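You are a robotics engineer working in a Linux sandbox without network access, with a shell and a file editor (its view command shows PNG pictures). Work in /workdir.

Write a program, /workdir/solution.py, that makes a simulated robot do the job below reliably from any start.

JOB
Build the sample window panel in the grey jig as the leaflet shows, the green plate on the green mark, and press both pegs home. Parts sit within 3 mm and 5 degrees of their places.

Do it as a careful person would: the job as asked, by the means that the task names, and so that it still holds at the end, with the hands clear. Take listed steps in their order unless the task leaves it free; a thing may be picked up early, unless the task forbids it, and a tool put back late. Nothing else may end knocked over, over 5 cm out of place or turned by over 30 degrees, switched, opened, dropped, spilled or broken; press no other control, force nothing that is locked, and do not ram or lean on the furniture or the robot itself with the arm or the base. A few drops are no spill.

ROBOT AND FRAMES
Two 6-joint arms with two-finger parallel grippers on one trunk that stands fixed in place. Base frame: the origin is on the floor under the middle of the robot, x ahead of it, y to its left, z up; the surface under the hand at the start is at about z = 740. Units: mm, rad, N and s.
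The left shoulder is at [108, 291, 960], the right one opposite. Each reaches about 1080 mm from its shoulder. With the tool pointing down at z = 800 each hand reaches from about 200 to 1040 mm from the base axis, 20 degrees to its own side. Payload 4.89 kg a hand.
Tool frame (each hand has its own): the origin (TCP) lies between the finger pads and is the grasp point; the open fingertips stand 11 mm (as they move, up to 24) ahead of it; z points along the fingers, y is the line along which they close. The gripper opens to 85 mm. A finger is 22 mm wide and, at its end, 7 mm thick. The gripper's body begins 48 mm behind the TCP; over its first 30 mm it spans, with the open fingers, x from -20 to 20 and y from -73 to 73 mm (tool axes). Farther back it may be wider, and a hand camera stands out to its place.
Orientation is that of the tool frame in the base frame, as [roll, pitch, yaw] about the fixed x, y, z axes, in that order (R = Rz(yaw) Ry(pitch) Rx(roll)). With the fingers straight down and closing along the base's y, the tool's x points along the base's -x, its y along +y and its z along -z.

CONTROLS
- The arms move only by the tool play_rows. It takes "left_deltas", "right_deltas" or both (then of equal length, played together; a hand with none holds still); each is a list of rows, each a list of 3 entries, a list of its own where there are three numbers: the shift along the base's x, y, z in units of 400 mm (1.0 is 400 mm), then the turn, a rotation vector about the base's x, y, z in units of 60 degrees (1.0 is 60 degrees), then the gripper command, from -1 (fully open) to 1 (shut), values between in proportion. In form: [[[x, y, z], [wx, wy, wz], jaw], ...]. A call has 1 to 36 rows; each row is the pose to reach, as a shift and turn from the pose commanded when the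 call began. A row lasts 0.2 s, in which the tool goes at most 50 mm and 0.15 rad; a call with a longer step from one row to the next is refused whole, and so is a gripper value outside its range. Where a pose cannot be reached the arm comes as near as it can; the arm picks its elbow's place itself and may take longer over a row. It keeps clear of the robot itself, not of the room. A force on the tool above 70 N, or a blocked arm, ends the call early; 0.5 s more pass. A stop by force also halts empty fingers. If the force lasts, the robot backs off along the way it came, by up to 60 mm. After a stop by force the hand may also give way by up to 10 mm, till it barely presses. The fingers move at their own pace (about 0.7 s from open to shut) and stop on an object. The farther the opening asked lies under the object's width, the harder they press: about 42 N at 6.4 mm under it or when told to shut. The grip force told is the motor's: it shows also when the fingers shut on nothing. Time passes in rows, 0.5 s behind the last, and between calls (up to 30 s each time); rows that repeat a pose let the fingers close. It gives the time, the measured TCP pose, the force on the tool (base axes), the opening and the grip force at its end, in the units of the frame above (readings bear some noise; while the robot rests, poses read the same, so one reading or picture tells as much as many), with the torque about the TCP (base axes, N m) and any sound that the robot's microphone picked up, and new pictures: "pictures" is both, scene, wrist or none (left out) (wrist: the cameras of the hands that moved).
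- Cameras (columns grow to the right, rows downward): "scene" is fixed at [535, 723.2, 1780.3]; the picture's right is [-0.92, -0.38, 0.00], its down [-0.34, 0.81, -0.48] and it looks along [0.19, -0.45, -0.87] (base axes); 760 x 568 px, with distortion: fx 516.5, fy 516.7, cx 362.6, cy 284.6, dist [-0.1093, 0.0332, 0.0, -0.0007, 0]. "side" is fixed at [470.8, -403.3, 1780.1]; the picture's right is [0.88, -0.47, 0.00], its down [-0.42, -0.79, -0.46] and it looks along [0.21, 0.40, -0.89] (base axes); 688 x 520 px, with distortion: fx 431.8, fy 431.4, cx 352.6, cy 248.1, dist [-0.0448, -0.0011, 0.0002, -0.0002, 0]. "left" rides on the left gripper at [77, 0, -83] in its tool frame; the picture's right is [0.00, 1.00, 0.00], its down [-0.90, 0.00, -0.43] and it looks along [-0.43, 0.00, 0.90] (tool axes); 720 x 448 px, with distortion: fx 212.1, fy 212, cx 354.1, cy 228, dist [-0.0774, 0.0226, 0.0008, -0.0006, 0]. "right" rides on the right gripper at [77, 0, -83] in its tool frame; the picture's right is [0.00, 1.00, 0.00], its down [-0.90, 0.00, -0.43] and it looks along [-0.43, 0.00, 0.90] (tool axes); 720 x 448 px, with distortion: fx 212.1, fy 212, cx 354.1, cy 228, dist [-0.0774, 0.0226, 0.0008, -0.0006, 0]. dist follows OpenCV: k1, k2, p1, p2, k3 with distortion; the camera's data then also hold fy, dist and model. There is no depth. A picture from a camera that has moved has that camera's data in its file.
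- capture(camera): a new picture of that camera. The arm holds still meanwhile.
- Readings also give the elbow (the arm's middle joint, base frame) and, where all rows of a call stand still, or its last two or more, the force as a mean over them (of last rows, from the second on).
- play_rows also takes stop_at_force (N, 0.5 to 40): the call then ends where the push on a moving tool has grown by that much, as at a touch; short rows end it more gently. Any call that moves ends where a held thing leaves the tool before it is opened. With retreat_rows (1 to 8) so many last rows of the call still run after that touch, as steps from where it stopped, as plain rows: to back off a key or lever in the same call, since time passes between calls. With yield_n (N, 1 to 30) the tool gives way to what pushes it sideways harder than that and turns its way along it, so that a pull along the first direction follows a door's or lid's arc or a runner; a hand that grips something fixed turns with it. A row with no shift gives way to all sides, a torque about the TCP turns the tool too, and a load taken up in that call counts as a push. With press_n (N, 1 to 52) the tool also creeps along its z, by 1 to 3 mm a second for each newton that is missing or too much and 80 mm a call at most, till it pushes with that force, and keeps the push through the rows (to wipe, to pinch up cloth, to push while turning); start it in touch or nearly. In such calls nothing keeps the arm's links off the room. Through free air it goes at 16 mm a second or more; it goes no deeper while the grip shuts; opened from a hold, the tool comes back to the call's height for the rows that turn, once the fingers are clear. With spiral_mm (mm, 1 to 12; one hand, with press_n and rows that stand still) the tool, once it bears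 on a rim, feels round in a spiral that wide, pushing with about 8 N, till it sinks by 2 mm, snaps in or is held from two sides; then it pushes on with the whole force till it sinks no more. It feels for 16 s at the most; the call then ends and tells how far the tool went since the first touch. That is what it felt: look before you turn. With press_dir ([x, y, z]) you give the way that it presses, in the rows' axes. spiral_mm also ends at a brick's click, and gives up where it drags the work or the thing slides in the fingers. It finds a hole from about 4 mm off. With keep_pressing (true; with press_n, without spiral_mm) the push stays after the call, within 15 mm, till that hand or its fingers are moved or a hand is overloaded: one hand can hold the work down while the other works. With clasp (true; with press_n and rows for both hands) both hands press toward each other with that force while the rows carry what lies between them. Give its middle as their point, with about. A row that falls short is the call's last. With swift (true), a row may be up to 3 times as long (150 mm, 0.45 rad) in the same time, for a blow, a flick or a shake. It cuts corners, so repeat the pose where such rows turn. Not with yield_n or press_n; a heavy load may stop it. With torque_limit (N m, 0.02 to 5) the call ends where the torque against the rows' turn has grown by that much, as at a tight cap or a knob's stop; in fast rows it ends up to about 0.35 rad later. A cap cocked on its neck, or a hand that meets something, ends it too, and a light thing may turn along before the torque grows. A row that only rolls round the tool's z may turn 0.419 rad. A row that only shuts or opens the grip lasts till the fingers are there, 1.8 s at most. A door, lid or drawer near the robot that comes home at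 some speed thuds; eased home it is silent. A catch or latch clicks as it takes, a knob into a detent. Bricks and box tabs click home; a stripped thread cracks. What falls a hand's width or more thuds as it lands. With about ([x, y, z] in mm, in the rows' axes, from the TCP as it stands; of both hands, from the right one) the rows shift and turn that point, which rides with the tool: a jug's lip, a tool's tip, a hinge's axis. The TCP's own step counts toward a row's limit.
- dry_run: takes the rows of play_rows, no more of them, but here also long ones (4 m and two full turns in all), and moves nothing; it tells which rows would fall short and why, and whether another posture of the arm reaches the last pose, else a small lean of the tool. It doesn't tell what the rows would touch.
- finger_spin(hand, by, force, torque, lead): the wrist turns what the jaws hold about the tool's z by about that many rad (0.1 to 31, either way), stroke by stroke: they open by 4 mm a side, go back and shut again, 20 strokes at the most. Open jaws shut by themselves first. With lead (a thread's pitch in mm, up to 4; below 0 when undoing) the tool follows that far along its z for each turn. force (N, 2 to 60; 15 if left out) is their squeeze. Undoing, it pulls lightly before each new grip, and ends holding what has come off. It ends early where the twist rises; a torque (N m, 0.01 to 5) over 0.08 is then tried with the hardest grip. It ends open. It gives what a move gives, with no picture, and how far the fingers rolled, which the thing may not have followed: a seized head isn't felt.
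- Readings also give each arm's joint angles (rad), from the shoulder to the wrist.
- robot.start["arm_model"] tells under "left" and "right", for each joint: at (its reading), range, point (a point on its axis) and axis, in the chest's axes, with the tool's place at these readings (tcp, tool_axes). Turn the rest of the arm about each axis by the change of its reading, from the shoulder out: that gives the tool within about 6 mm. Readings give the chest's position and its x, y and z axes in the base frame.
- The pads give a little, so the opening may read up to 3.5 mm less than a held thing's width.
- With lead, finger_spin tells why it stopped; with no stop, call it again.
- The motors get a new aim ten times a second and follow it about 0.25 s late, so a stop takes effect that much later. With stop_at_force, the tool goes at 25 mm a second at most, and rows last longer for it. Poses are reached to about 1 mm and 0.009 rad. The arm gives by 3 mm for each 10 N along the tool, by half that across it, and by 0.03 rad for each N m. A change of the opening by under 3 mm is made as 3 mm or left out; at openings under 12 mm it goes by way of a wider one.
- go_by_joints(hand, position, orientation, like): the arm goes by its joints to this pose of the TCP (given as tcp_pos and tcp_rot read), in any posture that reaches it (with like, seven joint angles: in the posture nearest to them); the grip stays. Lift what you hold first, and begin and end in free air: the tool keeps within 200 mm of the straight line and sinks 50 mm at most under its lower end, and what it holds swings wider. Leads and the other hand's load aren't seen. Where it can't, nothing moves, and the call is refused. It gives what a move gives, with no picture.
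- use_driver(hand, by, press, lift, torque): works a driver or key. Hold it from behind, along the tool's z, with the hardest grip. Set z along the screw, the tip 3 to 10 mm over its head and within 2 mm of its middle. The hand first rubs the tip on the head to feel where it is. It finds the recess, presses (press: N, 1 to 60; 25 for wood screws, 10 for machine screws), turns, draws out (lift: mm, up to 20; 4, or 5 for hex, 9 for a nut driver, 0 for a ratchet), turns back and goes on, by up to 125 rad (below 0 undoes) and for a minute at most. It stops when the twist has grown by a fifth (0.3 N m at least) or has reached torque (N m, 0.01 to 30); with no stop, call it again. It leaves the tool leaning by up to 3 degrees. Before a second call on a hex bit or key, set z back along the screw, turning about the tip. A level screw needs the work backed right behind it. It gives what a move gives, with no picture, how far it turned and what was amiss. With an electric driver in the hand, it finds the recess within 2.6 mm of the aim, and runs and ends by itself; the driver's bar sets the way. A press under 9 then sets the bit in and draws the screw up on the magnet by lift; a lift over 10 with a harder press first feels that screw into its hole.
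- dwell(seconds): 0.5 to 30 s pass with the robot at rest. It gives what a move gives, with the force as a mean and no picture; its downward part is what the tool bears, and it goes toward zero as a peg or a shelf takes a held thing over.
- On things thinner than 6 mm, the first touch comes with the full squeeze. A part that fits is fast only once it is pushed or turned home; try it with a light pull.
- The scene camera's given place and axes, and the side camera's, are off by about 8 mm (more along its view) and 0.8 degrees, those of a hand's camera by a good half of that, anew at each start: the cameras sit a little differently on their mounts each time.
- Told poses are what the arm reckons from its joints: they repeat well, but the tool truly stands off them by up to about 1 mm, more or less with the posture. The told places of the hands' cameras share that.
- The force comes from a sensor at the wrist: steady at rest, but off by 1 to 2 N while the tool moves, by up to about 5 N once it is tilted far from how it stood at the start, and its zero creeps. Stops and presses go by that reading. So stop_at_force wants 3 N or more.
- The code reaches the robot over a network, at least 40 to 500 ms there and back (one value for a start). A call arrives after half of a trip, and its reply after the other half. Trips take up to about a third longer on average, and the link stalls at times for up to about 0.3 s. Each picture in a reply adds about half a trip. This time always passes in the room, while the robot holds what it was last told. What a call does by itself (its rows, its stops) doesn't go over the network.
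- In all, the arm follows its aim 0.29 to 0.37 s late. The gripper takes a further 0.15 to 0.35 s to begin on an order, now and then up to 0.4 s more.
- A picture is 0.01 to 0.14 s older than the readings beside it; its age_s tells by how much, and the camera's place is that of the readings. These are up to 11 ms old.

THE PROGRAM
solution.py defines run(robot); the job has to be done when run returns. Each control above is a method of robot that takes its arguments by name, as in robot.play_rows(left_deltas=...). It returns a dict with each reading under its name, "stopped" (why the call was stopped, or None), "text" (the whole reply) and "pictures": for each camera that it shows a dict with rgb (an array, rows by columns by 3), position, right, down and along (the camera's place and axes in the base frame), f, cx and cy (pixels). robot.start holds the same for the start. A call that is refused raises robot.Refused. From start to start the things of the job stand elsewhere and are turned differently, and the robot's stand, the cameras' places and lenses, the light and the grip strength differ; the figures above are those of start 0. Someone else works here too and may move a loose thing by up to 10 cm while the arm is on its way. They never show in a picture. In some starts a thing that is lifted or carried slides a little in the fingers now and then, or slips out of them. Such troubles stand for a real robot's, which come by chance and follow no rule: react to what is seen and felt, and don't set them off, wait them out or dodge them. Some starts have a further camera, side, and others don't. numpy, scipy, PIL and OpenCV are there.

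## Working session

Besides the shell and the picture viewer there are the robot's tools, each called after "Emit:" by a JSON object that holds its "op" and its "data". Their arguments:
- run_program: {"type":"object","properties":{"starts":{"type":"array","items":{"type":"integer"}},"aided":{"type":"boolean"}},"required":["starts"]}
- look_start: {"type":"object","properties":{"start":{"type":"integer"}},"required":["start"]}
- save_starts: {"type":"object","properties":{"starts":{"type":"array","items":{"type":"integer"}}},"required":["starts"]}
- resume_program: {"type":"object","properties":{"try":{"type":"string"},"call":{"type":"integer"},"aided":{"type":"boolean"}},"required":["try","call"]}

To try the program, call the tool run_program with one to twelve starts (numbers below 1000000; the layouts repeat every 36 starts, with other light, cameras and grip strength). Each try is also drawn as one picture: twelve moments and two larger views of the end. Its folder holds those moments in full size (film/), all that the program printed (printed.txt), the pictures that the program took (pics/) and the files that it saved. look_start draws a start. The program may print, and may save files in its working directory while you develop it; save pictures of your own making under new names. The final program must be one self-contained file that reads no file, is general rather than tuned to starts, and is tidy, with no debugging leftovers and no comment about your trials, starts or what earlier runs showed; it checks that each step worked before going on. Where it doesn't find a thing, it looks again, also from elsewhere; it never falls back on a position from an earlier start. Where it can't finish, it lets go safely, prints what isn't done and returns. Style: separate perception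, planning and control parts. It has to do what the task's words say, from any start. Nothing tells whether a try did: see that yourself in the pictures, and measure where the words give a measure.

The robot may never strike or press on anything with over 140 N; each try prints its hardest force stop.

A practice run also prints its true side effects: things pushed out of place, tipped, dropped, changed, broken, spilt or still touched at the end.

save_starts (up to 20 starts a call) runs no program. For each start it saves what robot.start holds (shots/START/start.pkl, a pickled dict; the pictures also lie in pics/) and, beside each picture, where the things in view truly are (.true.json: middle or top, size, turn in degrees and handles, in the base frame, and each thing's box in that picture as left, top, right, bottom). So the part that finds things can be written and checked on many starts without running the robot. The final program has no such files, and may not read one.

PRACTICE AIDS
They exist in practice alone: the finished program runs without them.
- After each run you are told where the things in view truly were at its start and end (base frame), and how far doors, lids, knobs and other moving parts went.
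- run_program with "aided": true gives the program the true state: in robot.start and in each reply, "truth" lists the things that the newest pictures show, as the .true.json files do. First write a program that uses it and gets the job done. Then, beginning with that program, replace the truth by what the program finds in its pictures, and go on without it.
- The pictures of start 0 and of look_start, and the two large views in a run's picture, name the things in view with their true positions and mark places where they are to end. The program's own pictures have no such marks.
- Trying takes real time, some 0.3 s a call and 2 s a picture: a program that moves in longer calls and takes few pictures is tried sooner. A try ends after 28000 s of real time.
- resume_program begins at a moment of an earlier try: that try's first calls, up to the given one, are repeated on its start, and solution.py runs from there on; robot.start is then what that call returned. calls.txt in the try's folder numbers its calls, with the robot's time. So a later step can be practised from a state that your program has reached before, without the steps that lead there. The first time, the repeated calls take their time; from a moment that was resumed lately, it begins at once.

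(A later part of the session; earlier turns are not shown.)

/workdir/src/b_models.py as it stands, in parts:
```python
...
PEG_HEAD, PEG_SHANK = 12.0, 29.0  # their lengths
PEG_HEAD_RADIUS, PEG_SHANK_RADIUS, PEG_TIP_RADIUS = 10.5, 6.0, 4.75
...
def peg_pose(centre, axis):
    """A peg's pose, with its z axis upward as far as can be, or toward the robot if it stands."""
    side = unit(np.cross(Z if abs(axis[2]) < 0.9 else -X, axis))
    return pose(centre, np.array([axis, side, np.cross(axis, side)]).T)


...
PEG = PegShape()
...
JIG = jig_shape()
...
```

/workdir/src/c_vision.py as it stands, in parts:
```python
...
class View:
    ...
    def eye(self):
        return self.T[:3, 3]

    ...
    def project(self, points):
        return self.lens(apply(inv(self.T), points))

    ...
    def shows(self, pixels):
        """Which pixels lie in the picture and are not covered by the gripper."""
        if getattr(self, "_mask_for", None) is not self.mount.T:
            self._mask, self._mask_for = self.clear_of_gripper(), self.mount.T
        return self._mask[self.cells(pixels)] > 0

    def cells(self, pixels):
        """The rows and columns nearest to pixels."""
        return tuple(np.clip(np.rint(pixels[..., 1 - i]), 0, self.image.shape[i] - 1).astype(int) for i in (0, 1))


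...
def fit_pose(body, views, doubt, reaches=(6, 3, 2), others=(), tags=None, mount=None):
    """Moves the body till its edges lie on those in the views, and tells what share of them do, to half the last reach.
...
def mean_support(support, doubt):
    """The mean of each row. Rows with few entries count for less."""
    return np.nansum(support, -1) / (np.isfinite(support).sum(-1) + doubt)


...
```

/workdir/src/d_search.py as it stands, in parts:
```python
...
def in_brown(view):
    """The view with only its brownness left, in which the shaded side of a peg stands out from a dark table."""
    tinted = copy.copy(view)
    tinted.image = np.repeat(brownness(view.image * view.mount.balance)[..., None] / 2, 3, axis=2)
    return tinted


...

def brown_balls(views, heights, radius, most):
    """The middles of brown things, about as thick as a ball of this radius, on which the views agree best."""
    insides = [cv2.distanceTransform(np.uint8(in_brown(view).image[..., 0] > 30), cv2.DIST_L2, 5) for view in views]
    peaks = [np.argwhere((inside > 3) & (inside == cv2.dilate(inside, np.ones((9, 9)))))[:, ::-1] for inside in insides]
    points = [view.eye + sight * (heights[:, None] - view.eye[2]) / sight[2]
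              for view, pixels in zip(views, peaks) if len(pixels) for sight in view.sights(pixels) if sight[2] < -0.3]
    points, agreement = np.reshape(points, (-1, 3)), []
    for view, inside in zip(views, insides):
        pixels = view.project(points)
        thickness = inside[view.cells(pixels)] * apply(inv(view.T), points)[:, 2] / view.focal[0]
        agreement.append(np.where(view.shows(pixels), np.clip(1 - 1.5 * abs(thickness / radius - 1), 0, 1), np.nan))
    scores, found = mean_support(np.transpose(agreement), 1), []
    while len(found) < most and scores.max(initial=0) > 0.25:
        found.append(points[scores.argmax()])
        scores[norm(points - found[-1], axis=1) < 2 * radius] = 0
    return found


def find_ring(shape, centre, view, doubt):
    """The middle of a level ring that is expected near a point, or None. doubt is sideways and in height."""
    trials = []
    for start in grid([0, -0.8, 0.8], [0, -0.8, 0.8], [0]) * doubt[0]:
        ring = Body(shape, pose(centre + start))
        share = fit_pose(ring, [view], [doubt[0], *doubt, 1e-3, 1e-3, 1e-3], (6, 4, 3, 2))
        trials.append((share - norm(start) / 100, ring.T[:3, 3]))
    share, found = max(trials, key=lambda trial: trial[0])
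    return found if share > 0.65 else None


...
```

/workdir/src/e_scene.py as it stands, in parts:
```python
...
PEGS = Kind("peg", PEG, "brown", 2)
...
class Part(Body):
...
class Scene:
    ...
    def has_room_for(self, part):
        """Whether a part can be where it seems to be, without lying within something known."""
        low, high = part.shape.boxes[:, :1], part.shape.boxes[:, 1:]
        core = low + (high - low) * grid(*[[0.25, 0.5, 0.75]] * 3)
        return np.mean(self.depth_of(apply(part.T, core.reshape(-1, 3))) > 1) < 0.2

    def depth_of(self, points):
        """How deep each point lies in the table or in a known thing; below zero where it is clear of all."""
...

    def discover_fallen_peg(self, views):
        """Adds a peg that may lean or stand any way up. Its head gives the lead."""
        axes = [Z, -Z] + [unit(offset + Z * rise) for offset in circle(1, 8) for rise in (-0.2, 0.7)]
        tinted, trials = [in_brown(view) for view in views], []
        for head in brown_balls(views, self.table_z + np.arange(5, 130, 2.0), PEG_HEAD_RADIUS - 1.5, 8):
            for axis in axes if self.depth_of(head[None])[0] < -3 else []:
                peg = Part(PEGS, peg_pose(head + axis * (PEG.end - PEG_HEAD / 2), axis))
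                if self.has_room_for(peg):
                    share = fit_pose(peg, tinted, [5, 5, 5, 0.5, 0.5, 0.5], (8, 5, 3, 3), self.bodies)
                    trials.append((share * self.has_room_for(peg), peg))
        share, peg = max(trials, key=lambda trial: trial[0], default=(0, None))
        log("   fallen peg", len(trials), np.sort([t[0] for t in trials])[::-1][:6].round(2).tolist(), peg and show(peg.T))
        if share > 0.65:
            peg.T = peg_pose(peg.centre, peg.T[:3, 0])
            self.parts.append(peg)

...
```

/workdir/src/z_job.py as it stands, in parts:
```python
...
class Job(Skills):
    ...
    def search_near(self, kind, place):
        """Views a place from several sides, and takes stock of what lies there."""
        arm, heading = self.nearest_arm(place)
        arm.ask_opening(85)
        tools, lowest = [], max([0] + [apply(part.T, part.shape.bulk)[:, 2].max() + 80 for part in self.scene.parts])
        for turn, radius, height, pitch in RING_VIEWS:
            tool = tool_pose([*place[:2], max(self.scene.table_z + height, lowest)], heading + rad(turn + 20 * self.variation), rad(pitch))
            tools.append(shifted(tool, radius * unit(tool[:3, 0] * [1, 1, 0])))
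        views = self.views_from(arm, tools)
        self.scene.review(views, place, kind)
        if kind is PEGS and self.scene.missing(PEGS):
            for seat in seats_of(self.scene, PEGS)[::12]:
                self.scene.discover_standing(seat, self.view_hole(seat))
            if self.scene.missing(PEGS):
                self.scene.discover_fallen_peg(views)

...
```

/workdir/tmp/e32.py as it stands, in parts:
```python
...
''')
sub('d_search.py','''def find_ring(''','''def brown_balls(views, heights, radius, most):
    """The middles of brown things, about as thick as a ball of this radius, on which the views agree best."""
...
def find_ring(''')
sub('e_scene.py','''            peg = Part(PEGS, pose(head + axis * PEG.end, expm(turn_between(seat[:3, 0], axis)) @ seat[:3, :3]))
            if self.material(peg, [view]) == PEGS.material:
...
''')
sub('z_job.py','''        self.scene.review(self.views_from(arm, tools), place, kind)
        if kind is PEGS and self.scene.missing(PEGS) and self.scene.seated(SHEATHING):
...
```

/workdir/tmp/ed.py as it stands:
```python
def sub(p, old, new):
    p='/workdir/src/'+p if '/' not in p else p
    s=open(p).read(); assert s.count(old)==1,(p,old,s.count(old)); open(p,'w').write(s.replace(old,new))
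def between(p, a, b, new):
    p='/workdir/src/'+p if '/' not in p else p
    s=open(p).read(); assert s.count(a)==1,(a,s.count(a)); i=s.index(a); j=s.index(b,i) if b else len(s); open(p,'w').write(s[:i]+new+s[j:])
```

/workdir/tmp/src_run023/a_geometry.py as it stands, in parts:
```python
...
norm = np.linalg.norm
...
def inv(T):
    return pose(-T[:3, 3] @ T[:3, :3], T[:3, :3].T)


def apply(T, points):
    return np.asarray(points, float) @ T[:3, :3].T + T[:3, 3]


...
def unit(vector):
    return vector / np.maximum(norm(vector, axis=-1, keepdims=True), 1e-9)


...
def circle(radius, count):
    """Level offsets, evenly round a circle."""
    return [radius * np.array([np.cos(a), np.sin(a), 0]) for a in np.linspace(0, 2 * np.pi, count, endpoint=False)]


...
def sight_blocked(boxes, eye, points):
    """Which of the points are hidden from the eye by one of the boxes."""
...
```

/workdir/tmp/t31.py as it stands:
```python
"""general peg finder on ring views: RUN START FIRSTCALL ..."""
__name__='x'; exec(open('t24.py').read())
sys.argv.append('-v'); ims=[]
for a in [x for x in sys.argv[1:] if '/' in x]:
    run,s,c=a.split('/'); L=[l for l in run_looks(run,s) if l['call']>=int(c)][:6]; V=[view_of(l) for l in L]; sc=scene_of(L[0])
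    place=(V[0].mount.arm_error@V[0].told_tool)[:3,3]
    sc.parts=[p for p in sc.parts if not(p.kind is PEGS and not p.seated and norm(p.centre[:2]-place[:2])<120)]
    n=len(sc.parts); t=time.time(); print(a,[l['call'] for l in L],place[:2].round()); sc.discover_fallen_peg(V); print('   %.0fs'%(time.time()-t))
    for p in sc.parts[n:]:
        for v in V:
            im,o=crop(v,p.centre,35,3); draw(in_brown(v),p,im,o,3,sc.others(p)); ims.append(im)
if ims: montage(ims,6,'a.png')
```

View /workdir/tmp/a.png

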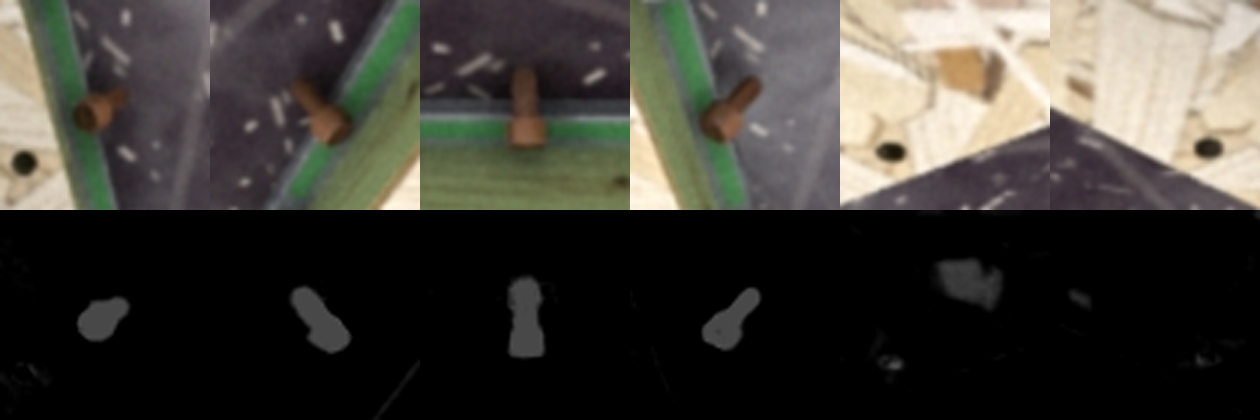

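```bash
cd /workdir; cat src/c_vision.py; cat tmp/ed.py
```

```text
# ======================================================================================
# Perception: pictures, and fitting the models' edges to them
# ======================================================================================

class Mount:
    """How a camera truly sits relative to the place told for it, how its arm's poses are off, and its colour cast."""

    def __init__(self):
        self.T, self.arm_error = np.eye(4), np.eye(4)
        self.balance = np.ones(3, np.float32)


class View:
    """A hand camera's picture. It knows the tool's pose, and the boxes in the tool frame that block its sight."""

    def __init__(self, picture, mount, told_tool, blinkers):
        self.image = cv2.GaussianBlur(np.asarray(picture["rgb"], np.float32), (0, 0), 0.6)
        u, _, vt = np.linalg.svd(np.array([picture["right"], picture["down"], picture["along"]], float).T)
        self.told = pose(picture["position"], u @ vt)
        self.focal = np.array([picture["f"], picture.get("fy", picture["f"])], float)
        self.centre = np.array([picture["cx"], picture["cy"]], float)
        self.dist = np.array(picture.get("dist", np.zeros(5)), float)
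        self.mount, self.told_tool, self.blinkers = mount, told_tool, blinkers

    @property
    def T(self):
        return self.mount.arm_error @ self.told @ self.mount.T

    @property
    def eye(self):
        return self.T[:3, 3]

    def lens(self, local):
        """Pixels of points given in the camera's frame; far off the picture for those behind it."""
        depth = np.maximum(local[..., 2], 1e-3)
        x, y = np.clip(local[..., 0] / depth, -4, 4), np.clip(local[..., 1] / depth, -4, 4)
        k1, k2, p1, p2, k3 = self.dist
        r2 = x * x + y * y
        gain = 1 + r2 * (k1 + r2 * (k2 + r2 * k3))
        bent = np.stack([x * gain + 2 * p1 * x * y + p2 * (r2 + 2 * x * x),
                         y * gain + 2 * p2 * x * y + p1 * (r2 + 2 * y * y)], -1)
        return bent * self.focal + self.centre

    def project(self, points):
        return self.lens(apply(inv(self.T), points))

    def sights(self, pixels):
        """The directions in which these pixels look."""
        matrix = np.array([[self.focal[0], 0, self.centre[0]], [0, self.focal[1], self.centre[1]], [0, 0, 1]])
        flat = cv2.undistortPoints(pixels.reshape(-1, 1, 2).astype(float), matrix, self.dist).reshape(pixels.shape)
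        return flat @ self.T[:3, :2].T + self.T[:3, 2]

    def colours(self, pixels, interpolation=cv2.INTER_LINEAR):
        """Colours at a two-dimensional array of pixels."""
        return cv2.remap(self.image, pixels.astype(np.float32), None, interpolation, borderMode=cv2.BORDER_REPLICATE)

    def clear_of_gripper(self):
        """A mask of the pixels that show the room."""
        mask = np.zeros(self.image.shape[:2], np.uint8)
        mask[3:-3, 3:-3] = 1
        steps = grid(*[np.linspace(0, 1, 3)] * 3)
        for low, high in self.blinkers + np.array([[-1.0], [1.0]]):
            pixels = self.project(apply(self.mount.arm_error @ self.told_tool, low + steps * (high - low)))
            cv2.fillConvexPoly(mask, cv2.convexHull(np.clip(pixels, -9e3, 9e3).astype(np.int32)), 0)
        return cv2.erode(mask, np.ones((5, 5), np.uint8))

    def shows(self, pixels):
        """Which pixels lie in the picture and are not covered by the gripper."""
        if getattr(self, "_mask_for", None) is not self.mount.T:
            self._mask, self._mask_for = self.clear_of_gripper(), self.mount.T
        return self._mask[self.cells(pixels)] > 0

    def cells(self, pixels):
        """The rows and columns nearest to pixels."""
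        return tuple(np.clip(np.rint(pixels[..., 1 - i]), 0, self.image.shape[i] - 1).astype(int) for i in (0, 1))


def visible_edges(body, view, others=(), tags=None):
    """The edge samples of a body, in its own frame, that this view should show."""
    eye = apply(inv(body.T), view.eye)
    points, tangents, names = body.shape.edges_from(eye)
    world = apply(body.T, points)
    keep = view.shows(view.project(world))
    if tags:
        keep &= np.isin(names, tags)
    lifted = points + unit(eye - points) * 2.0
    keep &= ~sight_blocked(body.shape.opaque, eye, lifted)
    for other in others:
        if other is not body and norm(other.T[:3, 3] - body.T[:3, 3]) < 600:
            local = inv(other.T)
            margin = np.array([[-2.0, -2.0, 0.5], [2.0, 2.0, 0.5]]) * (other.shape is not JIG)
            boxes = other.shape.boxes[other.shape is JIG:] + margin
            keep &= ~sight_blocked(boxes, apply(local, view.eye), apply(local, world))
    return points[keep], tangents[keep], names[keep]


def edge_profiles(view, points, tangents, reach):
    """Pixels and picture normals of edge samples, and the colour contrast along those normals."""
    pixels = view.project(points)
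    along = unit(view.project(points + tangents * 0.5) - pixels)
    normals = along[:, ::-1] * [1, -1]
    offsets = np.arange(-reach - 1.5, reach + 1.6, 0.5)
    lines = pixels[:, None] + normals[:, None] * offsets[:, None]
    colours = sum(view.colours(lines + along[:, None] * s, cv2.INTER_CUBIC) for s in (-1, 0, 1)) / 3
    contrast = norm(colours[:, 4:] - colours[:, :-4], axis=2) * view.shows(lines[:, 2:-2])
    return pixels, normals, offsets[2:-2], contrast


def match_edges(body, view, reach, others=(), tags=None):
    """Finds each visible edge sample in the picture, within reach pixels of where it is expected."""
    points, tangents, names = visible_edges(body, view, others, tags)
    if not len(points):
        return None
    pixels, normals, offsets, contrast = edge_profiles(view, apply(body.T, points),
                                                       tangents @ body.T[:3, :3].T, reach)
    before, middle, after = contrast[:, :-2], contrast[:, 1:-1], contrast[:, 2:]
    peaks = (middle > before) & (middle >= after) & (before > 0) & (after > 0)
    liking = np.sqrt(middle) * peaks * np.exp(-0.5 * (offsets[1:-1] / reach) ** 2)
    best = (np.arange(len(points)), liking.argmax(1))
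    a, b, c = before[best], middle[best], after[best]
    offset = offsets[1:-1][best[1]] + 0.25 * (a - c) / np.minimum(a - 2 * b + c, -1e-6)
    weight = np.clip((b - 8) / 32, 0, 1) * peaks[best]
    return dict(view=view, points=points, tangents=tangents, tags=names, normals=normals, weight=weight,
                pixels=pixels + normals * np.where(weight > 0, offset, 0)[:, None])


def edge_errors(body, match):
    """Pixel errors of matched edges, with their slopes by the body's pose and the camera's mount."""
    view = match["view"]
    world = apply(body.T, match["points"])
    local = apply(inv(view.T), world)
    pixels = view.lens(local)
    errors = ((pixels - match["pixels"]) * match["normals"]).sum(1)
    slope = np.stack([((view.lens(local + axis * 0.01) - pixels) * match["normals"]).sum(1) * 100
                      for axis in np.eye(3)], 1)
    in_base = slope @ view.T[:3, :3].T
    return errors, np.c_[in_base, np.cross(world - body.T[:3, 3], in_base), -slope, -np.cross(local, slope)]


def fit_pose(body, views, doubt, reaches=(6, 3, 2), others=(), tags=None, mount=None):
    """Moves the body till its edges lie on those in the views, and tells what share of them do, to half the last reach.

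    doubt holds how far its present pose may be off, as three shifts and three turns in level axes along it.
    Other bodies may hide it. A mount that is given is adjusted along with the pose.
    """
    prior = body.T
    mount_doubt = [5, 5, 10, 0.01, 0.01, 0.01] if mount else np.full(6, 1e-9)
    axes = np.eye(12)
    axes[:3, :3] = axes[3:6, 3:6] = expm(Z * yaw_of(prior))
    stiffness = axes @ np.diag(1 / np.r_[doubt, mount_doubt] ** 2) @ axes.T
    share = 0.0
    for reach in reaches:
        matches = list(filter(None, (match_edges(body, view, reach, others, tags) for view in views)))
        if sum(len(match["points"]) for match in matches) < 10:
            return 0.0
        weights = np.concatenate([match["weight"] for match in matches])
        for scale in (reach / 2, reach / 3, reach / 4, reach / 4):
            errors, slopes = map(np.concatenate, zip(*(edge_errors(body, match) for match in matches)))
            trust = weights / (1 + (errors / scale) ** 2) ** 2
            drift = np.r_[difference(body.T, prior), difference(mount.T, np.eye(4)) if mount else np.zeros(6)]
            step = -np.linalg.solve(slopes.T @ (slopes * trust[:, None]) + stiffness,
                                    slopes.T @ (errors * trust) + stiffness @ drift)
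            body.T = nudged(body.T, step[:6])
            if mount:
                mount.T = mount.T @ pose(step[6:9], expm(step[9:]))
        share = float(np.mean((np.abs(errors) < reach / 2) & (weights > 0.15)))
    return share


class EdgeMap:
    """How near each pixel of a view lies to an edge, for each of eight directions. Rates many poses at once."""

    def __init__(self, view, tolerance):
        across, down = (cv2.Sobel(view.image, cv2.CV_32F, *order) / 4 for order in ((1, 0), (0, 1)))
        xx, xy, yy = (across * across).sum(2), (across * down).sum(2), (down * down).sum(2)
        angle = np.arctan2(2 * xy, xx - yy) / 2
        strength = np.sqrt((xx + yy + np.hypot(xx - yy, 2 * xy)) / 2)
        slopes = [(strength * part(angle)).astype(np.int16) for part in (np.cos, np.sin)]
        self.view, self.nearness = view, np.zeros((8, *angle.shape), np.float32)
        for least in (14, 40):
            edges = cv2.Canny(*slopes, least * 0.7, least, L2gradient=True) > 0
            for k in range(8):
                alike = edges & (np.abs(wrap(2 * angle - k * np.pi / 4)) < 0.7)
                distance = cv2.distanceTransform((~alike).astype(np.uint8), cv2.DIST_L2, 3)
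                self.nearness[k] += np.clip(1 - distance / tolerance, 0, 1) / 2

    def at(self, points, tangents):
        """How well the picture bears out edges given in the camera's frame; NaN where it cannot show them."""
        pixels = self.view.lens(points)
        along = self.view.lens(points + tangents) - pixels
        direction = np.rint(np.arctan2(along[..., 0], -along[..., 1]) * 8 / np.pi).astype(int) % 8
        return np.where(self.view.shows(pixels), self.nearness[(direction, *self.view.cells(pixels))], np.nan)

    def support(self, samples, poses):
        """The same for the edge samples of a shape at each of many poses."""
        points, tangents, face, other_face = samples.transpose(1, 0, 2)
        in_camera = inv(self.view.T) @ poses
        turns, places = in_camera[:, :3, :3], in_camera[:, None, :3, 3]
        sight = -places @ turns - points
        facing = np.maximum((sight * face).sum(2), (sight * other_face).sum(2)) > 0
        turns = turns.transpose(0, 2, 1)
        return np.where(facing, self.at(points @ turns + places, tangents @ turns), np.nan)


def mean_support(support, doubt):
    """The mean of each row. Rows with few entries count for less."""
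    return np.nansum(support, -1) / (np.isfinite(support).sum(-1) + doubt)


def best_apart(poses, scores, shape, count, apart):
    """The best-scoring poses of a shape whose corners lie at least that far apart."""
    corners = grid(*shape.hull[0].T) @ poses[:, :3, :3].transpose(0, 2, 1) + poses[:, None, :3, 3]
    scores, chosen = scores.copy(), []
    while len(chosen) < count and scores.max() > -np.inf:
        chosen.append(poses[scores.argmax()])
        scores[norm(corners - corners[scores.argmax()], axis=2).max(1) < apart] = -np.inf
    return chosen


def slid_by(body, views):
    """How far a beam has been pushed along itself. Its long edges do not tell that, so all shifts are compared."""
    shifts = np.arange(-110, 111, 1.0)
    samples = body.shape.samples[np.isin(body.shape.tags, ("top", "hole"))]
    poses = body.T @ pose(X * shifts[:, None])
    scores = mean_support(np.concatenate([EdgeMap(view, 3).support(samples, poses) for view in views], axis=1), 10)
    _state["slid"] = scores.max() - scores[np.abs(shifts) < 6].max(), shifts[scores.argmax()]
    return shifts[scores.argmax()] * (scores.max() > scores[np.abs(shifts) < 6].max() + 0.06)


def slipped(T, pads, step):
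    """A pose after a slip between the pads: a shift and a turn in their frame. Takes a stack of slips too."""
    return pads @ pose(step[..., :3], expm(step[..., 3:])) @ inv(pads) @ T


def slip_between(T, reference, pads):
    return difference(inv(pads) @ T @ inv(reference) @ pads, np.eye(4))


class HoldWatch:
    """The top face of a part as it was when gripped. Its outline and its grain show how it moves between the pads."""

    SIDEWAYS = np.array([0, 1, 0, 0, 0, 1])  # those parts of a slip which the pictures tell better than the grasp does
    GRAIN_STEPS = np.diag([0, 0.2, 0.5, 0, 0.008, 0])[[1, 2, 4]]

    def __init__(self, part, view, pads):
        self.shape = part.shape
        seen = self.by_outline(view, part.T)[1]
        T = slipped(part.T, pads, slip_between(seen, part.T, pads) * self.SIDEWAYS)
        self.outline_error = inv(seen) @ T
        middle = apply(inv(T), pads[:3, 3])
        xs, ys = middle[0] + np.arange(-110, 110, 1.0), middle[1] + np.arange(-17, 17, 0.4)
        self.points = np.stack(np.broadcast_arrays(xs[:, None], ys, part.shape.size[2] / 2), -1)
        on_face = box_distance(part.shape.boxes, self.points.reshape(-1, 3) - Z * 3) < -2.5
        mask = on_face.reshape(len(xs), -1) & view.shows(view.project(apply(T, self.points)))
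        self.mask = cv2.erode(mask.astype(np.float32), np.ones((3, 3)))
        self.pattern = self.grain(view, T)
        self.slopes = np.stack([(self.grain(view, slipped(T, pads, step)) - self.grain(view, slipped(T, pads, -step))) / 2
                                for step in self.GRAIN_STEPS], 1)

    def grain(self, view, T):
        """The lengthwise lines on the face if the part is at T. Shadows are broader, and so are left out."""
        shade = np.log(view.colours(view.project(apply(T, self.points))).sum(-1) + 20)

        def smooth(across):
            return np.divide(*[cv2.GaussianBlur(v * self.mask, (0, 0), across, sigmaY=3) + 1e-6 for v in (shade, 1)])

        lines = (smooth(0.8) - smooth(4))[self.mask > 0]
        return unit(np.tanh(lines / (2 * lines.std() + 1e-6)))

    def by_grain(self, view, T, pads):
        """How like the first grain the view is at the best pose near T, and that pose."""
        for _ in range(12):
            T = slipped(T, pads, np.linalg.lstsq(self.slopes, self.pattern - self.grain(view, T))[0] @ self.GRAIN_STEPS)
        return self.grain(view, T) @ self.pattern, T

    def by_outline(self, view, T):
        """The share of the outline that the view shows at the best pose near T, and that pose."""
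        trial = Body(self.shape, T)
        return fit_pose(trial, [view], [3, 2, 2, 0.003, 0.03, 0.01], (8, 5, 3, 2, 2), tags=("top", "hole")), trial.T

    def follow(self, view, T, pads):
        """The pose of the part that was last known at T, or None. A slip counts only if outline and grain both show it."""
        poses = slipped(T, pads, grid(np.arange(-21, 22, 1.5), [0], np.arange(-12, 17, 4), [0], np.arange(-0.64, 0.65, 0.04), [0]))
        support = EdgeMap(view, 5).support(self.shape.samples[np.isin(self.shape.tags, ("top", "hole"))], poses)
        scores = mean_support(support, 10)
        trials = []
        for guess in [T @ inv(self.outline_error)] + best_apart(poses, scores, self.shape, 5, 4):
            share, outlined = self.by_outline(view, guess)
            outlined = outlined @ self.outline_error
            likeness, grained = self.by_grain(view, outlined, pads)
            merit = share + max(likeness, 0.5) + 0.15 * (not trials)
            trials.append((merit, outlined, grained if likeness > 0.75 else outlined))
        merit, *witnesses = max(trials, key=lambda trial: trial[0])
        by_outline, by_grain = (slip_between(seen, T, pads) * [1, 1, 1, 0, 1, 1] for seen in witnesses)
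        _state["merit"] = [round(float(t[0]), 2) for t in trials], by_outline, by_grain
        if merit < 1.15:
            return None
        agreed = np.median([by_outline, by_grain, np.zeros(6)], axis=0)
        sure = (np.abs(agreed[[0, 2, 4]]) > [1.5, 1.3, 0.011]).any()
        return slipped(T, pads, (by_outline + 2 * by_grain) / 3 * (1 if sure else self.SIDEWAYS))

def sub(p, old, new):
    p='/workdir/src/'+p if '/' not in p else p
    s=open(p).read(); assert s.count(old)==1,(p,old,s.count(old)); open(p,'w').write(s.replace(old,new))
def between(p, a, b, new):
    p='/workdir/src/'+p if '/' not in p else p
    s=open(p).read(); assert s.count(a)==1,(a,s.count(a)); i=s.index(a); j=s.index(b,i) if b else len(s); open(p,'w').write(s[:i]+new+s[j:])
```

```bash
cd /workdir; cat src/g_planning.py
```

```text
def aimed_at(point, distance, yaw=0.0, pitch=0.0):
    """The tool pose from which the hand's camera sees a point that far away, in the free half of its picture."""
    return tool_pose(point, yaw, pitch) @ pose(-CAMERA_AT - Z * distance)


DETOURS = (0, 0), (30, 0), (30, 70), (30, -90), (90, 0), (90, 160), (90, -150), (170, 0), (170, 250)  # higher, nearer


def clearance(scene, points, radii=0.0, without=None, enough=30.0):
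    """How far spheres stay from the table and from all on it, but for one part."""
    radii = np.broadcast_to(radii, len(points))
    least = min(enough, (points[:, 2] - radii).min() - scene.table_z)
    middle = points.mean(0)
    spread = (norm(points - middle, axis=1) + radii).max()
    for body in scene.bodies + [Body(LEAFLET, scene.jig.T)]:
        to_body = inv(body.T)
        if body is without or box_distance(body.shape.hull, apply(to_body, [middle]))[0] > spread + least:
            continue
        local = apply(to_body, points)
        near = box_distance(body.shape.hull, local) - radii < least
        if near.any():
            least = min(least, (box_distance(body.shape.boxes, local[near]) - radii[near]).min())
    return least


def arm_clearance(scene, arm, tool, opening, without=None):
    """How far the hand and the wrist stay from everything but one part."""
    hand = clearance(scene, apply(tool, hand_bulk(round(opening))), without=without)
    return min(hand, clearance(scene, *arm.kinematics.wrist_spheres(tool), without) - 8)


def part_clearance(scene, part, T):
    return clearance(scene, apply(T, part.shape.bulk), without=part)


def within_reach(arm, tool, spare=10.0):
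    """The pose itself, or the nearest one in line with the arm's base that it reaches."""
    inward = unit((arm.kinematics.base - tool[:3, 3]) * [1, 1, 0])
    for distance in sorted(np.arange(-150, 400, 5.0), key=abs):
        if arm.kinematics.solve(shifted(tool, inward * distance))[2] >= spare:
            return shifted(tool, inward * distance)
    return tool


def plan_route(scene, arm, start, goal, opening, held=None, hold=None):
    """Rows that take the hand, with what it holds, to a pose without touching anything; None if there are none."""
    def room(tool):
        hand = arm_clearance(scene, arm, tool, opening, held)
        return min(hand, part_clearance(scene, held, tool @ hold)) if held else hand

    def waypoint(tool, z, pull):
        inward = unit((arm.kinematics.base - tool[:3, 3]) * [1, 1, 0])
        return within_reach(arm, shifted(tool, Z * (z - tool[2, 3]) + inward * pull))

    need = min(20.0, room(start) - 1, room(goal) - 1)
    top = max(start[2, 3], goal[2, 3])
    detours = [[]] + [[waypoint(start, top + lift, pull), waypoint(goal, top + lift, pull)] for lift, pull in DETOURS]
    for detour in detours:
        stops = [start] + detour + [goal]
        rows = [T for a, b in zip(stops, stops[1:]) if norm(difference(a, b)) > 1e-6 for T in arm.kinematics.line(a, b)]
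        if all(arm.kinematics.solve(T)[2] > 0 for T in rows) and all(room(T) >= need for T in rows):
            return rows
    return None


def parking(arm):
    return tool_pose(np.array([420, 540, 1050]) * arm.kinematics.mirror)


Grasp = namedtuple("Grasp", "tool width opening face cost")  # in the part's frame; face: the side the hand comes from
Move = namedtuple("Move", "arm part grasp start goal cost final")
LIFT = 85.0  # how far a part is raised to clear its neighbours
PEG_PROUD = 11.0  # how far a peg stands out of its hole till it is pressed
TOLERANCE = 3.0


def beam_grasps(kind, fetching):
    """Ways to hold a beam, or the board by a rail. Those for fetching it need not be fit for seating it."""
    sites, depths, pitches = [(s, 0, abs(s) / 14) for s in (0, -18, 18, -36, 36)], {28.0: 0, 16.0: 2.5}, (0, 8, 16, 24)
    if kind is SHEATHING:
        sites, depths, pitches = [(s, side * 80.75, abs(s) / 14) for s in (0, -25, 25) for side in (-1, 1)], {7.5: 0}, (0, 10)
    elif kind is BLOCKS and not fetching:
        sites, depths, pitches = sites[:3], {11.0: 0}, (0, 8)
    leans = [(sign * pitch, 0) for pitch in pitches + (34, 45) * fetching for sign in (1, -1)][1:]
    if fetching:
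        leans += [(pitch, roll) for pitch in (0, -20, 20, -35, 35) for roll in (-8, 8, -15, 15, -22, 22)]
    for quarter in range(4 if fetching else 1):
        side = pose(rotation=expm(X * quarter * np.pi / 2))
        width, height = np.abs(kind.shape.size @ side[:3, 1:3])
        width = 38.5 if kind is SHEATHING else width
        for (x, y, site_cost), depth, (pitch, roll), yaw, gap in itertools.product(sites, depths, leans, (0, np.pi), (5, 3)):
            tool = tool_pose((x, y, height / 2 - depth), yaw, rad(pitch), rad(roll)) @ pose((0, 0, -finger_tip(width)))
            opening = (width + 2 * gap) / np.cos(rad(roll)) + 1.5 * depth * np.sin(rad(abs(roll)))
            cost = site_cost + depths[depth] + abs(pitch) / 6 + abs(roll) / 2.5 + (gap < 5)
            if opening < 85:
                yield Grasp(side @ tool, width, opening, side[:3, 2], cost)


def peg_grasps(fetching):
    """Ways to hold a lying peg. To seat it: by its head, so leaning that the camera will look down on it.

    To fetch it, it may also be held from the other side, or end to end.
    """
    head, thickness = apply(PEG_LYING, X * (PEG_HEAD - PEG.size[0]) / 2), PEG.size[1]
    ways = [(head, 0, thickness, lean, 0, abs(lean - 42) / 5) for lean in (42, 48, 35)]
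    if fetching:
        sites = [(head, 0, thickness, 0)] + [((0, y, head[2]), 90, PEG.size[0], 2 + abs(y) / 3) for y in (0, -5, 5)]
        leans = itertools.product((0, -12, 12, -24, 24, -35, 35, -45, 45, -52, 52), (0, -9, 9), (0, -16, 16))
        ways = [(site, yaw + skew, width, lean, roll, cost + abs(lean) / 12 + abs(roll) / 3 + abs(skew) / 4)
                for (lean, roll, skew), (site, yaw, width, cost) in itertools.product(leans, sites) if not (yaw and roll)]
    for (site, yaw, width, lean, roll, cost), back, gap in itertools.product(ways, range(1 + fetching), (7, 4.5)):
        pitch, aside = rad(lean) * (-1) ** back, np.clip(lean / 10, -4, 4) * (-1) ** back
        low = (11 - abs(aside)) * abs(np.sin(pitch)) + (width / 2 + gap + 8) * abs(np.sin(rad(roll))) * np.cos(pitch)
        ahead = (site[2] - 2 - low) / np.cos(pitch)
        tool = tool_pose(site, rad(yaw) + back * np.pi, pitch, rad(roll)) @ pose((-aside, 0, ahead - finger_tip(width)))
        yield Grasp(inv(PEG_LYING) @ tool, width, width + 2 * gap, None, cost + 0.1 * back + (gap < 7))


@functools.lru_cache(maxsize=None)
def grasps_of(kind, fetching):
    return sorted(peg_grasps(fetching) if kind is PEGS else beam_grasps(kind, fetching), key=lambda grasp: grasp.cost)


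def way_out(T, grasp):
    """The direction in which the open hand leaves a part at T."""
    return Z if grasp.face is None else T[:3, :3] @ grasp.face


def hold_of(grasp, tool=None):
    """The part's pose in the tool frame once the pads have squared it up; tool is where they truly shut on it."""
    held = inv(grasp.tool if tool is None else tool)
    across = grasp.tool[:3, 1] if grasp.face is None else np.rint(grasp.tool[:3, 1] * 0.75)
    site = apply(held @ grasp.tool, Z * finger_tip(grasp.width))
    return nudged(pose(site), np.r_[0, -site[1], 0, turn_between(held[:3, :3] @ across, Y)]) @ pose(-site) @ held


def can_work_at(scene, arm, part, tool, opening, out=Z):
    """Whether the hand can come to a pose against the direction out, open that wide, and rise from it again."""
    poses = [shifted(tool, offset) for offset in (0, out * 25, out * LIFT, Z * LIFT)]
    return (all(arm.kinematics.reaches(T, 6) for T in poses)
            and all(arm_clearance(scene, arm, T, opening, part) > (0.3 if part.kind is PEGS else 1.2) for T in poses))


def release_height(part):
    """How far above its seat a part is let go. The fingers do not fit into a bay, nor under a peg's head."""
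    return {BLOCKS: 16.0, PEGS: PEG_PROUD + 2}.get(part.kind, 0.0)


def can_release(scene, arm, part, grasp, goal, hold, final):
    tool = shifted(goal, Z * release_height(part) * final) @ inv(hold)
    return can_work_at(scene, arm, part, tool, grasp.width + 8, way_out(goal, grasp))


def can_come_to(scene, arm, grasp, T):
    """Whether the open hand has a way between its parking place and a part at T."""
    hover = shifted(T @ grasp.tool, way_out(T, grasp) * LIFT)
    return plan_route(scene, arm, parking(arm), hover, grasp.opening) is not None


def can_carry(scene, move):
    arm, part, grasp = move[:3]
    hold = hold_of(grasp)
    ends = [shifted(tool, Z * LIFT) for tool in (move.start @ grasp.tool, move.goal @ inv(hold))]
    return (can_release(scene, arm, part, grasp, move.goal, hold, move.final)
            and plan_route(scene, arm, *ends, grasp.width, part, hold) is not None and can_come_to(scene, arm, grasp, move.goal))


def plan_direct(scene, arms, part, start, goals, final):
    """The best single move of a part from start to one of the goal poses, or None."""
    if min(part_clearance(scene, part, shifted(start, Z * rise)) for rise in (15, 35, 60)) < -4:
        return None
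    for grasp in grasps_of(part.kind, not final):
        pick = start @ grasp.tool
        if pick[2, 2] > -0.55 or all(goal[2, :3] @ grasp.tool[:3, 2] > -0.5 for goal in goals):
            continue
        if any(norm(difference(pick, failed) * [1, 1, 1, 60, 60, 60]) < 16 for failed in scene.failed_picks):
            continue
        able = [arm for arm in arms if arm.kinematics.reaches(pick)]
        if not able or box_distance(part.shape.boxes, apply(grasp.tool, hand_bulk(round(grasp.opening)))).min() < 1:
            continue
        hold, out = hold_of(grasp), way_out(start, grasp)
        able = [arm for arm in able if can_work_at(scene, arm, part, pick, grasp.opening, out)]
        options = []
        for arm, goal in itertools.product(able, goals):
            place = goal @ inv(hold)
            if place[2, 2] < -0.5 and arm.kinematics.reaches(place):
                turn = abs(arm.kinematics.solve(pick)[1] - arm.kinematics.solve(place)[1])
                options.append((turn + norm(place[:3, 3] - arm.kinematics.base) / 300, arm, goal))
        if options and part_clearance(scene, part, shifted(pick @ hold, Z * LIFT)) > 3:
            able = [arm for arm in {option[1] for option in options} if can_come_to(scene, arm, grasp, start)]
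            for _, arm, goal in sorted(options, key=lambda option: option[0]):
                move = Move(arm, part, grasp, start, goal, grasp.cost, final)
                if arm in able and can_carry(scene, move):
                    return move
    return None


# How a beam may rest on the table, by the number of quarter turns in the hand that bring it upright from there.
RESTS = [[np.zeros(3)], [Y * np.pi / 2, -Y * np.pi / 2], [X * np.pi / 2, -X * np.pi / 2, X * np.pi]]


def staging_places(scene, part, turns=0):
    """Free places on the table in front of the jig, where both arms reach a part."""
    yaws = (90, -90, 60, -60, 120, -120) + (0, 180, 30, -30, 150, -150) * (turns == 1 or part.kind is PEGS)
    for y, yaw, rest in itertools.product((0, 120, -120, 240, -240), yaws, RESTS[turns]):
        foot = scene.jig.T @ flat_pose(-235, y, -JIG_THICKNESS, rad(yaw))
        height = np.abs(expm(rest)[2]) @ part.shape.size / 2
        T = foot @ pose(Z * height, expm(rest)) if turns else lying(part.shape, foot)
        around = apply(T, part.shape.bulk) * [1, 1, 0] + Z * (scene.table_z + 30)
        if clearance(scene, around, without=part) > 25:
            yield T


def rests_of(part):
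    return range(1 if part.kind is PEGS else len(RESTS))


def plan_aside(scene, arms, part):
    """A move that only takes a part out of the way, or None."""
    for turns in rests_of(part):
        move = plan_direct(scene, arms, part, part.T, list(staging_places(scene, part, turns)), False)
        if move:
            return move
    return None


def plan_move(scene, arms, part, goals, start=None, most_turns=2):
    """The next move of a part toward one of its goals: straight there, or first to a better place or way up."""
    start = part.T if start is None else start
    best = None
    if part.kind is SHEATHING or is_level(part.shape, start):
        best = plan_direct(scene, arms, part, start, goals, True)
    if part.kind is SHEATHING or (best and best.cost < 5):
        return best
    for turns in range(1 if best or part.kind is PEGS else most_turns + 1):
        places = list(itertools.islice(staging_places(scene, part, turns), 26)) if most_turns >= 0 else []
        for _ in range(8):
            fetch = plan_direct(scene, arms, part, start, places, False) if places else None
            if not fetch:
                break
            onward = plan_move(scene, arms, part, goals, fetch.goal, turns - 1)
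            if onward and (turns or onward.cost < 5):
                cost = fetch.cost + onward.cost + 4
                return best if best and best.cost <= cost else fetch._replace(cost=cost)
            places = [place for place in places if place is not fetch.goal]
    return best


def seats_of(scene, kind):
    """The poses in which a next part of this kind belongs, from the measured parts that take it."""
    def spanning(a, b):
        """The pose midway between two points, its x axis from the first to the second."""
        return flat_pose(*(a + b)[:2] / 2, kind.shape.size[2] / 2, np.arctan2(*(b - a)[1::-1]))

    def notch(part, distance, axis, side):
        """The middle of the floor of that notch of a seated part which lies on the given side."""
        floors = [(end * distance, TIMBER_WIDTH / 2 - NOTCH_DEPTH, 0) for end in (-1, 1)]
        return max(apply(inv(scene.jig.T) @ part.T, floors), key=lambda point: point[axis] * side)

    def in_order(parts, axis):
        return sorted(parts, key=lambda part: (inv(scene.jig.T) @ part.T)[axis, 3])

    if kind in (SOLE, HEAD):
        seats = [flat_pose(0, 0, 0, np.pi * (kind is SOLE)) @ pose((0, -PLATE_AT, TIMBER_HEIGHT / 2))]
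    elif kind is STUDS:
        plates = in_order(scene.seated(SOLE, HEAD), 1)
        seats = [spanning(*[notch(plate, STUD_AT, 0, side) for plate in plates][::side]) for side in (1, -1)]
    elif kind is TRIMMERS:
        studs = in_order(scene.seated(STUDS), 0)
        seats = [spanning(*[notch(stud, TRIMMER_AT, 1, side) for stud in studs]) for side in (1, -1)]
    elif kind is BLOCKS:
        frame = [(inv(scene.jig.T) @ part.T)[:3, 3] for part in scene.seated(SOLE, HEAD, TRIMMERS)]
        x = np.mean([(inv(scene.jig.T) @ stud.T)[0, 3] for stud in scene.seated(STUDS)])
        seats = [flat_pose(x, np.mean([p[1] for p in frame if p[1] * side > 0]), kind.shape.size[2] / 2) for side in (1, -1)]
    elif kind is PEGS:
        holes = apply(inv(scene.jig.T) @ scene.seated(SHEATHING)[0].T, [(s * PLATE_AT, 0, 0) for s in (-1, 1)])
        home = pose(Z * (PANEL_HEIGHT + (PEG_HEAD - PEG_SHANK) / 2), expm(Y * np.pi / 2))
        seats = [flat_pose(*hole[:2], 0, yaw) @ home for hole in holes for yaw in rad(np.arange(0, 360, 30))]
    else:
        holes = [(inv(scene.jig.T) @ plate.T)[:3, 3] for plate in scene.seated(SOLE, HEAD)]
        seats = [shifted(spanning(*holes), Z * TIMBER_HEIGHT)]
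    seats = [scene.jig.T @ seat for seat in seats]
    seats = [seat for seat in seats if all(norm(seat[:3, 3] - part.centre) > 30 for part in scene.seated(kind))]
    return seats if kind.shape in (PLATE, STUD, PEG) else seats + [seat @ HALF_TURN for seat in seats]


def ends_of(shape, T):
    """Two points toward the ends of a beam's top, or a peg's head and tip."""
    x, _, z = shape.size / 2
    return apply(T, [(-x, 0, 0), (x, 0, 0)] if shape is PEG else [(25 - x, 0, z), (x - 25, 0, z)])


def off_seat(part, seat):
    """How far the two ends of a part lie from where they belong."""
    return ends_of(part.shape, part.T) - ends_of(part.shape, seat)


def seat_taken(scene, part, partly):
    """The free seat in which a part lies, or None. With partly, it may be cocked in there and not right down."""
    depth = {PLATE: POCKET_DEPTH, PEG: PEG_SHANK - 3, BOARD: 0}.get(part.shape, TIMBER_HEIGHT)
    leeway = [7, 7, depth - 4] if partly and depth else TOLERANCE
    return next((seat for seat in seats_of(scene, part.kind) if (np.abs(off_seat(part, seat)) < leeway).all()), None)


def board_shift(scene, shift):
    """As much of a shift as one hole of the board can make. A first peg leaves it little play lengthwise."""
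    axes = scene.seated(SHEATHING)[0].T[:3, :3]
    return axes @ (shift @ axes * [0.3 if scene.seated(PEGS) else 1, 1, 0])


def board_misfit(scene, hole):
    """How far the board has to be drawn to bring one of its holes over the plate's."""
    return board_shift(scene, min((plate.centre - hole for plate in scene.seated(SOLE, HEAD)), key=norm))


def dab_pattern(spread):
    """Level offsets at which to feel for a hole, from the middle outward."""
    return [np.zeros(3)] + circle(spread / 2, 6) + circle(spread, 12)


class Entry:
    """Poses of a part that is cocked over a close seat, so that the bottom corner toward a given point leads."""

    def __init__(self, part, seat, toward):
        self.seat, self.length = seat, part.shape.size[0]
        self.rim = POCKET_DEPTH if part.shape is PLATE else TIMBER_HEIGHT
        self.signs = np.where(apply(inv(seat), toward)[:2] < 0, -1, 1)
        self.corner = part.shape.size / 2 * [*self.signs, -1]
        self.outward = (seat[:3, :2] * self.signs).T

    def pose(self, along, across, depth, rise=0.0, roll=0.0):
        """The corner lies that far outward of its place and under the rim; the other end is raised by rise."""
        turn = expm([-self.signs[1] * roll, self.signs[0] * rise / self.length, 0])
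        return self.seat @ pose(self.corner + [*self.signs * [along, across], self.rim - depth], turn) @ pose(-self.corner)


def straight(start, end, count=3, rest=3):
    """Poses in even steps from start to end, and some more in which the arm comes to rest."""
    return [nudged(start, difference(end, start) * min(i / count, 1)) for i in range(1, count + rest + 1)]


def rocking(start, end, length, sway=1.7, stride=1.3):
    """Poses that walk a part down a close fit from start to end.

    An end that rubs on its wall catches there. So the part is leaned against each end wall in turn,
    and only its free end is lowered.
    """
    step = difference(end, start)
    strokes = int(np.ceil(max(norm(step[:3]) / stride, 2)))
    rows, tilt = [start], 0.0
    for i in range(strokes):
        side = (-1) ** i
        rows += straight(rows[-1], nudged(start, step * i / strokes) @ on_foot(side * sway, tilt), 2, 0)
        tilt = -side * stride / length
        rows += straight(rows[-1], nudged(start, step * (i + 1) / strokes) @ on_foot(side * sway, tilt), 1, 1)
    return rows[1:] + straight(rows[-1], end, 2, 2)


def on_foot(shift, tilt):
    """A lengthwise shift of a part's underside, and a tilt about it."""
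    return pose((shift, 0, -TIMBER_HEIGHT / 2), expm(Y * tilt)) @ pose(Z * TIMBER_HEIGHT / 2)
```

```bash
cd /workdir/tmp; cat > e33.py <<'EOF'
from ed import *
sub('c_vision.py','''def visible_edges(body, view, others=(), tags=None):''','''def hidden(points, view, bodies):
    """Which points lie behind these bodies, or nearly so."""
    blocked = np.zeros(len(points), bool)
    for body in bodies:
        local = inv(body.T)
        margin = np.array([[-2.0, -2.0, 0.5], [2.0, 2.0, 0.5]]) * (body.shape is not JIG)
        blocked |= sight_blocked(body.shape.boxes[body.shape is JIG:] + margin, apply(local, view.eye), apply(local, points))
    return blocked


def visible_edges(body, view, others=(), tags=None):''')
between('c_vision.py','''    for other in others:
        if other is not body and''','    return points[keep], tangents[keep]','''    keep &= ~hidden(world, view, [other for other in others if other is not body and norm((other.T - body.T)[:3, 3]) < 600])
''')
between('d_search.py','def brown_balls(','def find_ring(','''def brown_spots(view):
    """How far each pixel lies within something brown, and the directions of the innermost ones."""
    inside = cv2.distanceTransform(np.uint8(in_brown(view).image[..., 0] > 30), cv2.DIST_L2, 5)
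    peaks = np.argwhere((inside > 3) & (inside == cv2.dilate(inside, np.ones((9, 9)))))[:, ::-1]
    return inside, view.sights(peaks) if len(peaks) else []


def brown_balls(views, heights, radius, bodies):
    """The middles of brown things, about as thick as a ball of this radius, in the order in which the views agree on them."""
    spots = [brown_spots(view) for view in views]
    points = np.reshape([view.eye + sight * (heights[:, None] - view.eye[2]) / sight[2]
                         for view, (_, sights) in zip(views, spots) for sight in sights if sight[2] < -0.3], (-1, 3))
    agreement = []
    for view, (inside, _) in zip(views, spots):
        pixels = view.project(points)
        thickness = inside[view.cells(pixels)] * apply(inv(view.T), points)[:, 2] / view.focal[0]
        shown = view.shows(pixels) & ~hidden(points, view, bodies)
        agreement.append(np.where(shown, np.clip(1 - 1.5 * abs(thickness / radius - 1), 0, 1), np.nan))
    scores = mean_support(np.transpose(agreement), 1)
    while scores.max(initial=0) > 0.25:
        best = points[scores.argmax()]
        scores[norm(points - best, axis=1) < 2 * radius] = 0
        yield best


''')
between('e_scene.py','    def discover_fallen_peg(','        share, peg = max(trials','''    def discover_fallen_peg(self, views, place):
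        """Adds a peg near a place that may lean or stand any way up. Its head gives the lead."""
        axes = [Z, -Z] + [unit(offset + Z * rise) for offset in circle(1, 8) for rise in (-0.7, 0.2)]
        balls = brown_balls(views, self.table_z + np.arange(5, 130, 2.0), PEG_HEAD_RADIUS - 1.5, self.bodies)
        heads = (head for head in balls if norm((head - place)[:2]) < 300 and -35 < self.depth_of(head[None])[0] < -3)
        tinted, trials = [in_brown(view) for view in views], []
        for head, axis in itertools.product(itertools.islice(heads, 8), axes):
            peg = Part(PEGS, peg_pose(head + axis * (PEG.end - PEG_HEAD / 2), axis))
            if self.has_room_for(peg):
                share = fit_pose(peg, tinted, [5, 5, 5, 0.5, 0.5, 0.5], (8, 5, 3, 3), self.bodies)
                trials.append((share * self.has_room_for(peg), peg))
''')
sub('z_job.py','discover_fallen_peg(views)','discover_fallen_peg(views, place)')
EOF
python3 e33.py; cd ..; ./build.sh tmp/devlog.py; grep -n "def peg_pose" -A6 src/*.py; grep -n "PEG" src/b_models.py; cd tmp; sed -i 's/discover_fallen_peg(V)/discover_fallen_peg(V,place)/' t31.py; sed -i 's/im,o=crop(v,p.centre,35,3); draw/if not v.shows(v.project(p.centre[None]))[0]: continue\n            im,o=crop(v,p.centre,35,3); draw/' t31.py;  timeout 550 python3 t31.py 023/35/502 023/22/406 023/22/474 023/22/548 024/42/446 024/42/603 2>&1 | tail -60
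```

```text
src/b_models.py:157:def peg_pose(centre, axis):
src/b_models.py-158-    """A peg's pose, with its z axis upward as far as can be, or toward the robot if it stands."""
src/b_models.py-159-    side = unit(np.cross(Z if abs(axis[2]) < 0.9 else -X, axis))
src/b_models.py-160-    return pose(centre, np.array([axis, side, np.cross(axis, side)]).T)
src/b_models.py-161-
src/b_models.py-162-
src/b_models.py-163-def finger_tip(opening):
9:PEG_HEAD, PEG_SHANK = 12.0, 29.0  # their lengths
10:PEG_HEAD_RADIUS, PEG_SHANK_RADIUS, PEG_TIP_RADIUS = 10.5, 6.0, 4.75
11:PEG_LYING = pose((0, 0, 8.9), expm(Y * rad(10)))  # how a peg lies over a point of a level surface
64:        self.end = (PEG_HEAD + PEG_SHANK) / 2
65:        self.neck = PEG_HEAD - self.end
66:        self.barrels = (-self.end, self.neck, PEG_HEAD_RADIUS), (self.neck, self.end, PEG_SHANK_RADIUS)
67:        super().__init__((2 * self.end, 2 * PEG_HEAD_RADIUS, 2 * PEG_HEAD_RADIUS),
75:        for x, r, facing in ((-self.end, PEG_HEAD_RADIUS, -1), (self.neck, PEG_HEAD_RADIUS, 1), (self.end, PEG_TIP_RADIUS, 1)):
79:                if x != self.neck or abs(r * np.sin(angle)) > PEG_SHANK_RADIUS + 0.5:
195:PEG = PegShape()
196:PEG_FACE = ring_shape(PEG_HEAD_RADIUS - 0.1)
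023/35/502 [503, 505, 507, 509, 511, 513] [727. 247.]
   fallen peg 96 [0.88, 0.71, 0.69, 0.67, 0.66, 0.65] [724.2  267.55 758.01   5.    59.37  90.62]
   9s
023/22/406 [408, 410, 412, 414, 416, 418] [787. 538.]
   fallen peg 99 [0.96, 0.96, 0.95, 0.8, 0.72, 0.7] [886.   475.07 749.07   2.03  11.98 -59.52]
   10s
023/22/474 [476, 478, 480, 482, 484, 486] [517. 177.]
   fallen peg 94 [0.96, 0.96, 0.67, 0.63, 0.63, 0.59] [497.11 204.48 749.15 -10.72  13.51  52.7 ]
   10s
023/22/548 [550, 552, 554, 556, 558, 560] [643. 173.]
   fallen peg 96 [0.88, 0.71, 0.56, 0.53, 0.53, 0.52] [ 726.51  320.58  841.77   45.85   57.28 -108.54]
   8s
024/42/446 [448, 450, 452, 454, 456, 458] [396. 131.]
   fallen peg 89 [0.91, 0.9, 0.62, 0.58, 0.58, 0.57] [433.93  51.06 748.81 -15.88  10.84 -62.12]
   9s
024/42/603 [605, 607, 609, 611, 613, 615] [510. -15.]
   fallen peg 102 [0.97, 0.94, 0.69, 0.63, 0.61, 0.61] [501.36  83.09 767.07  11.42  11.4  116.84]
   10s
```

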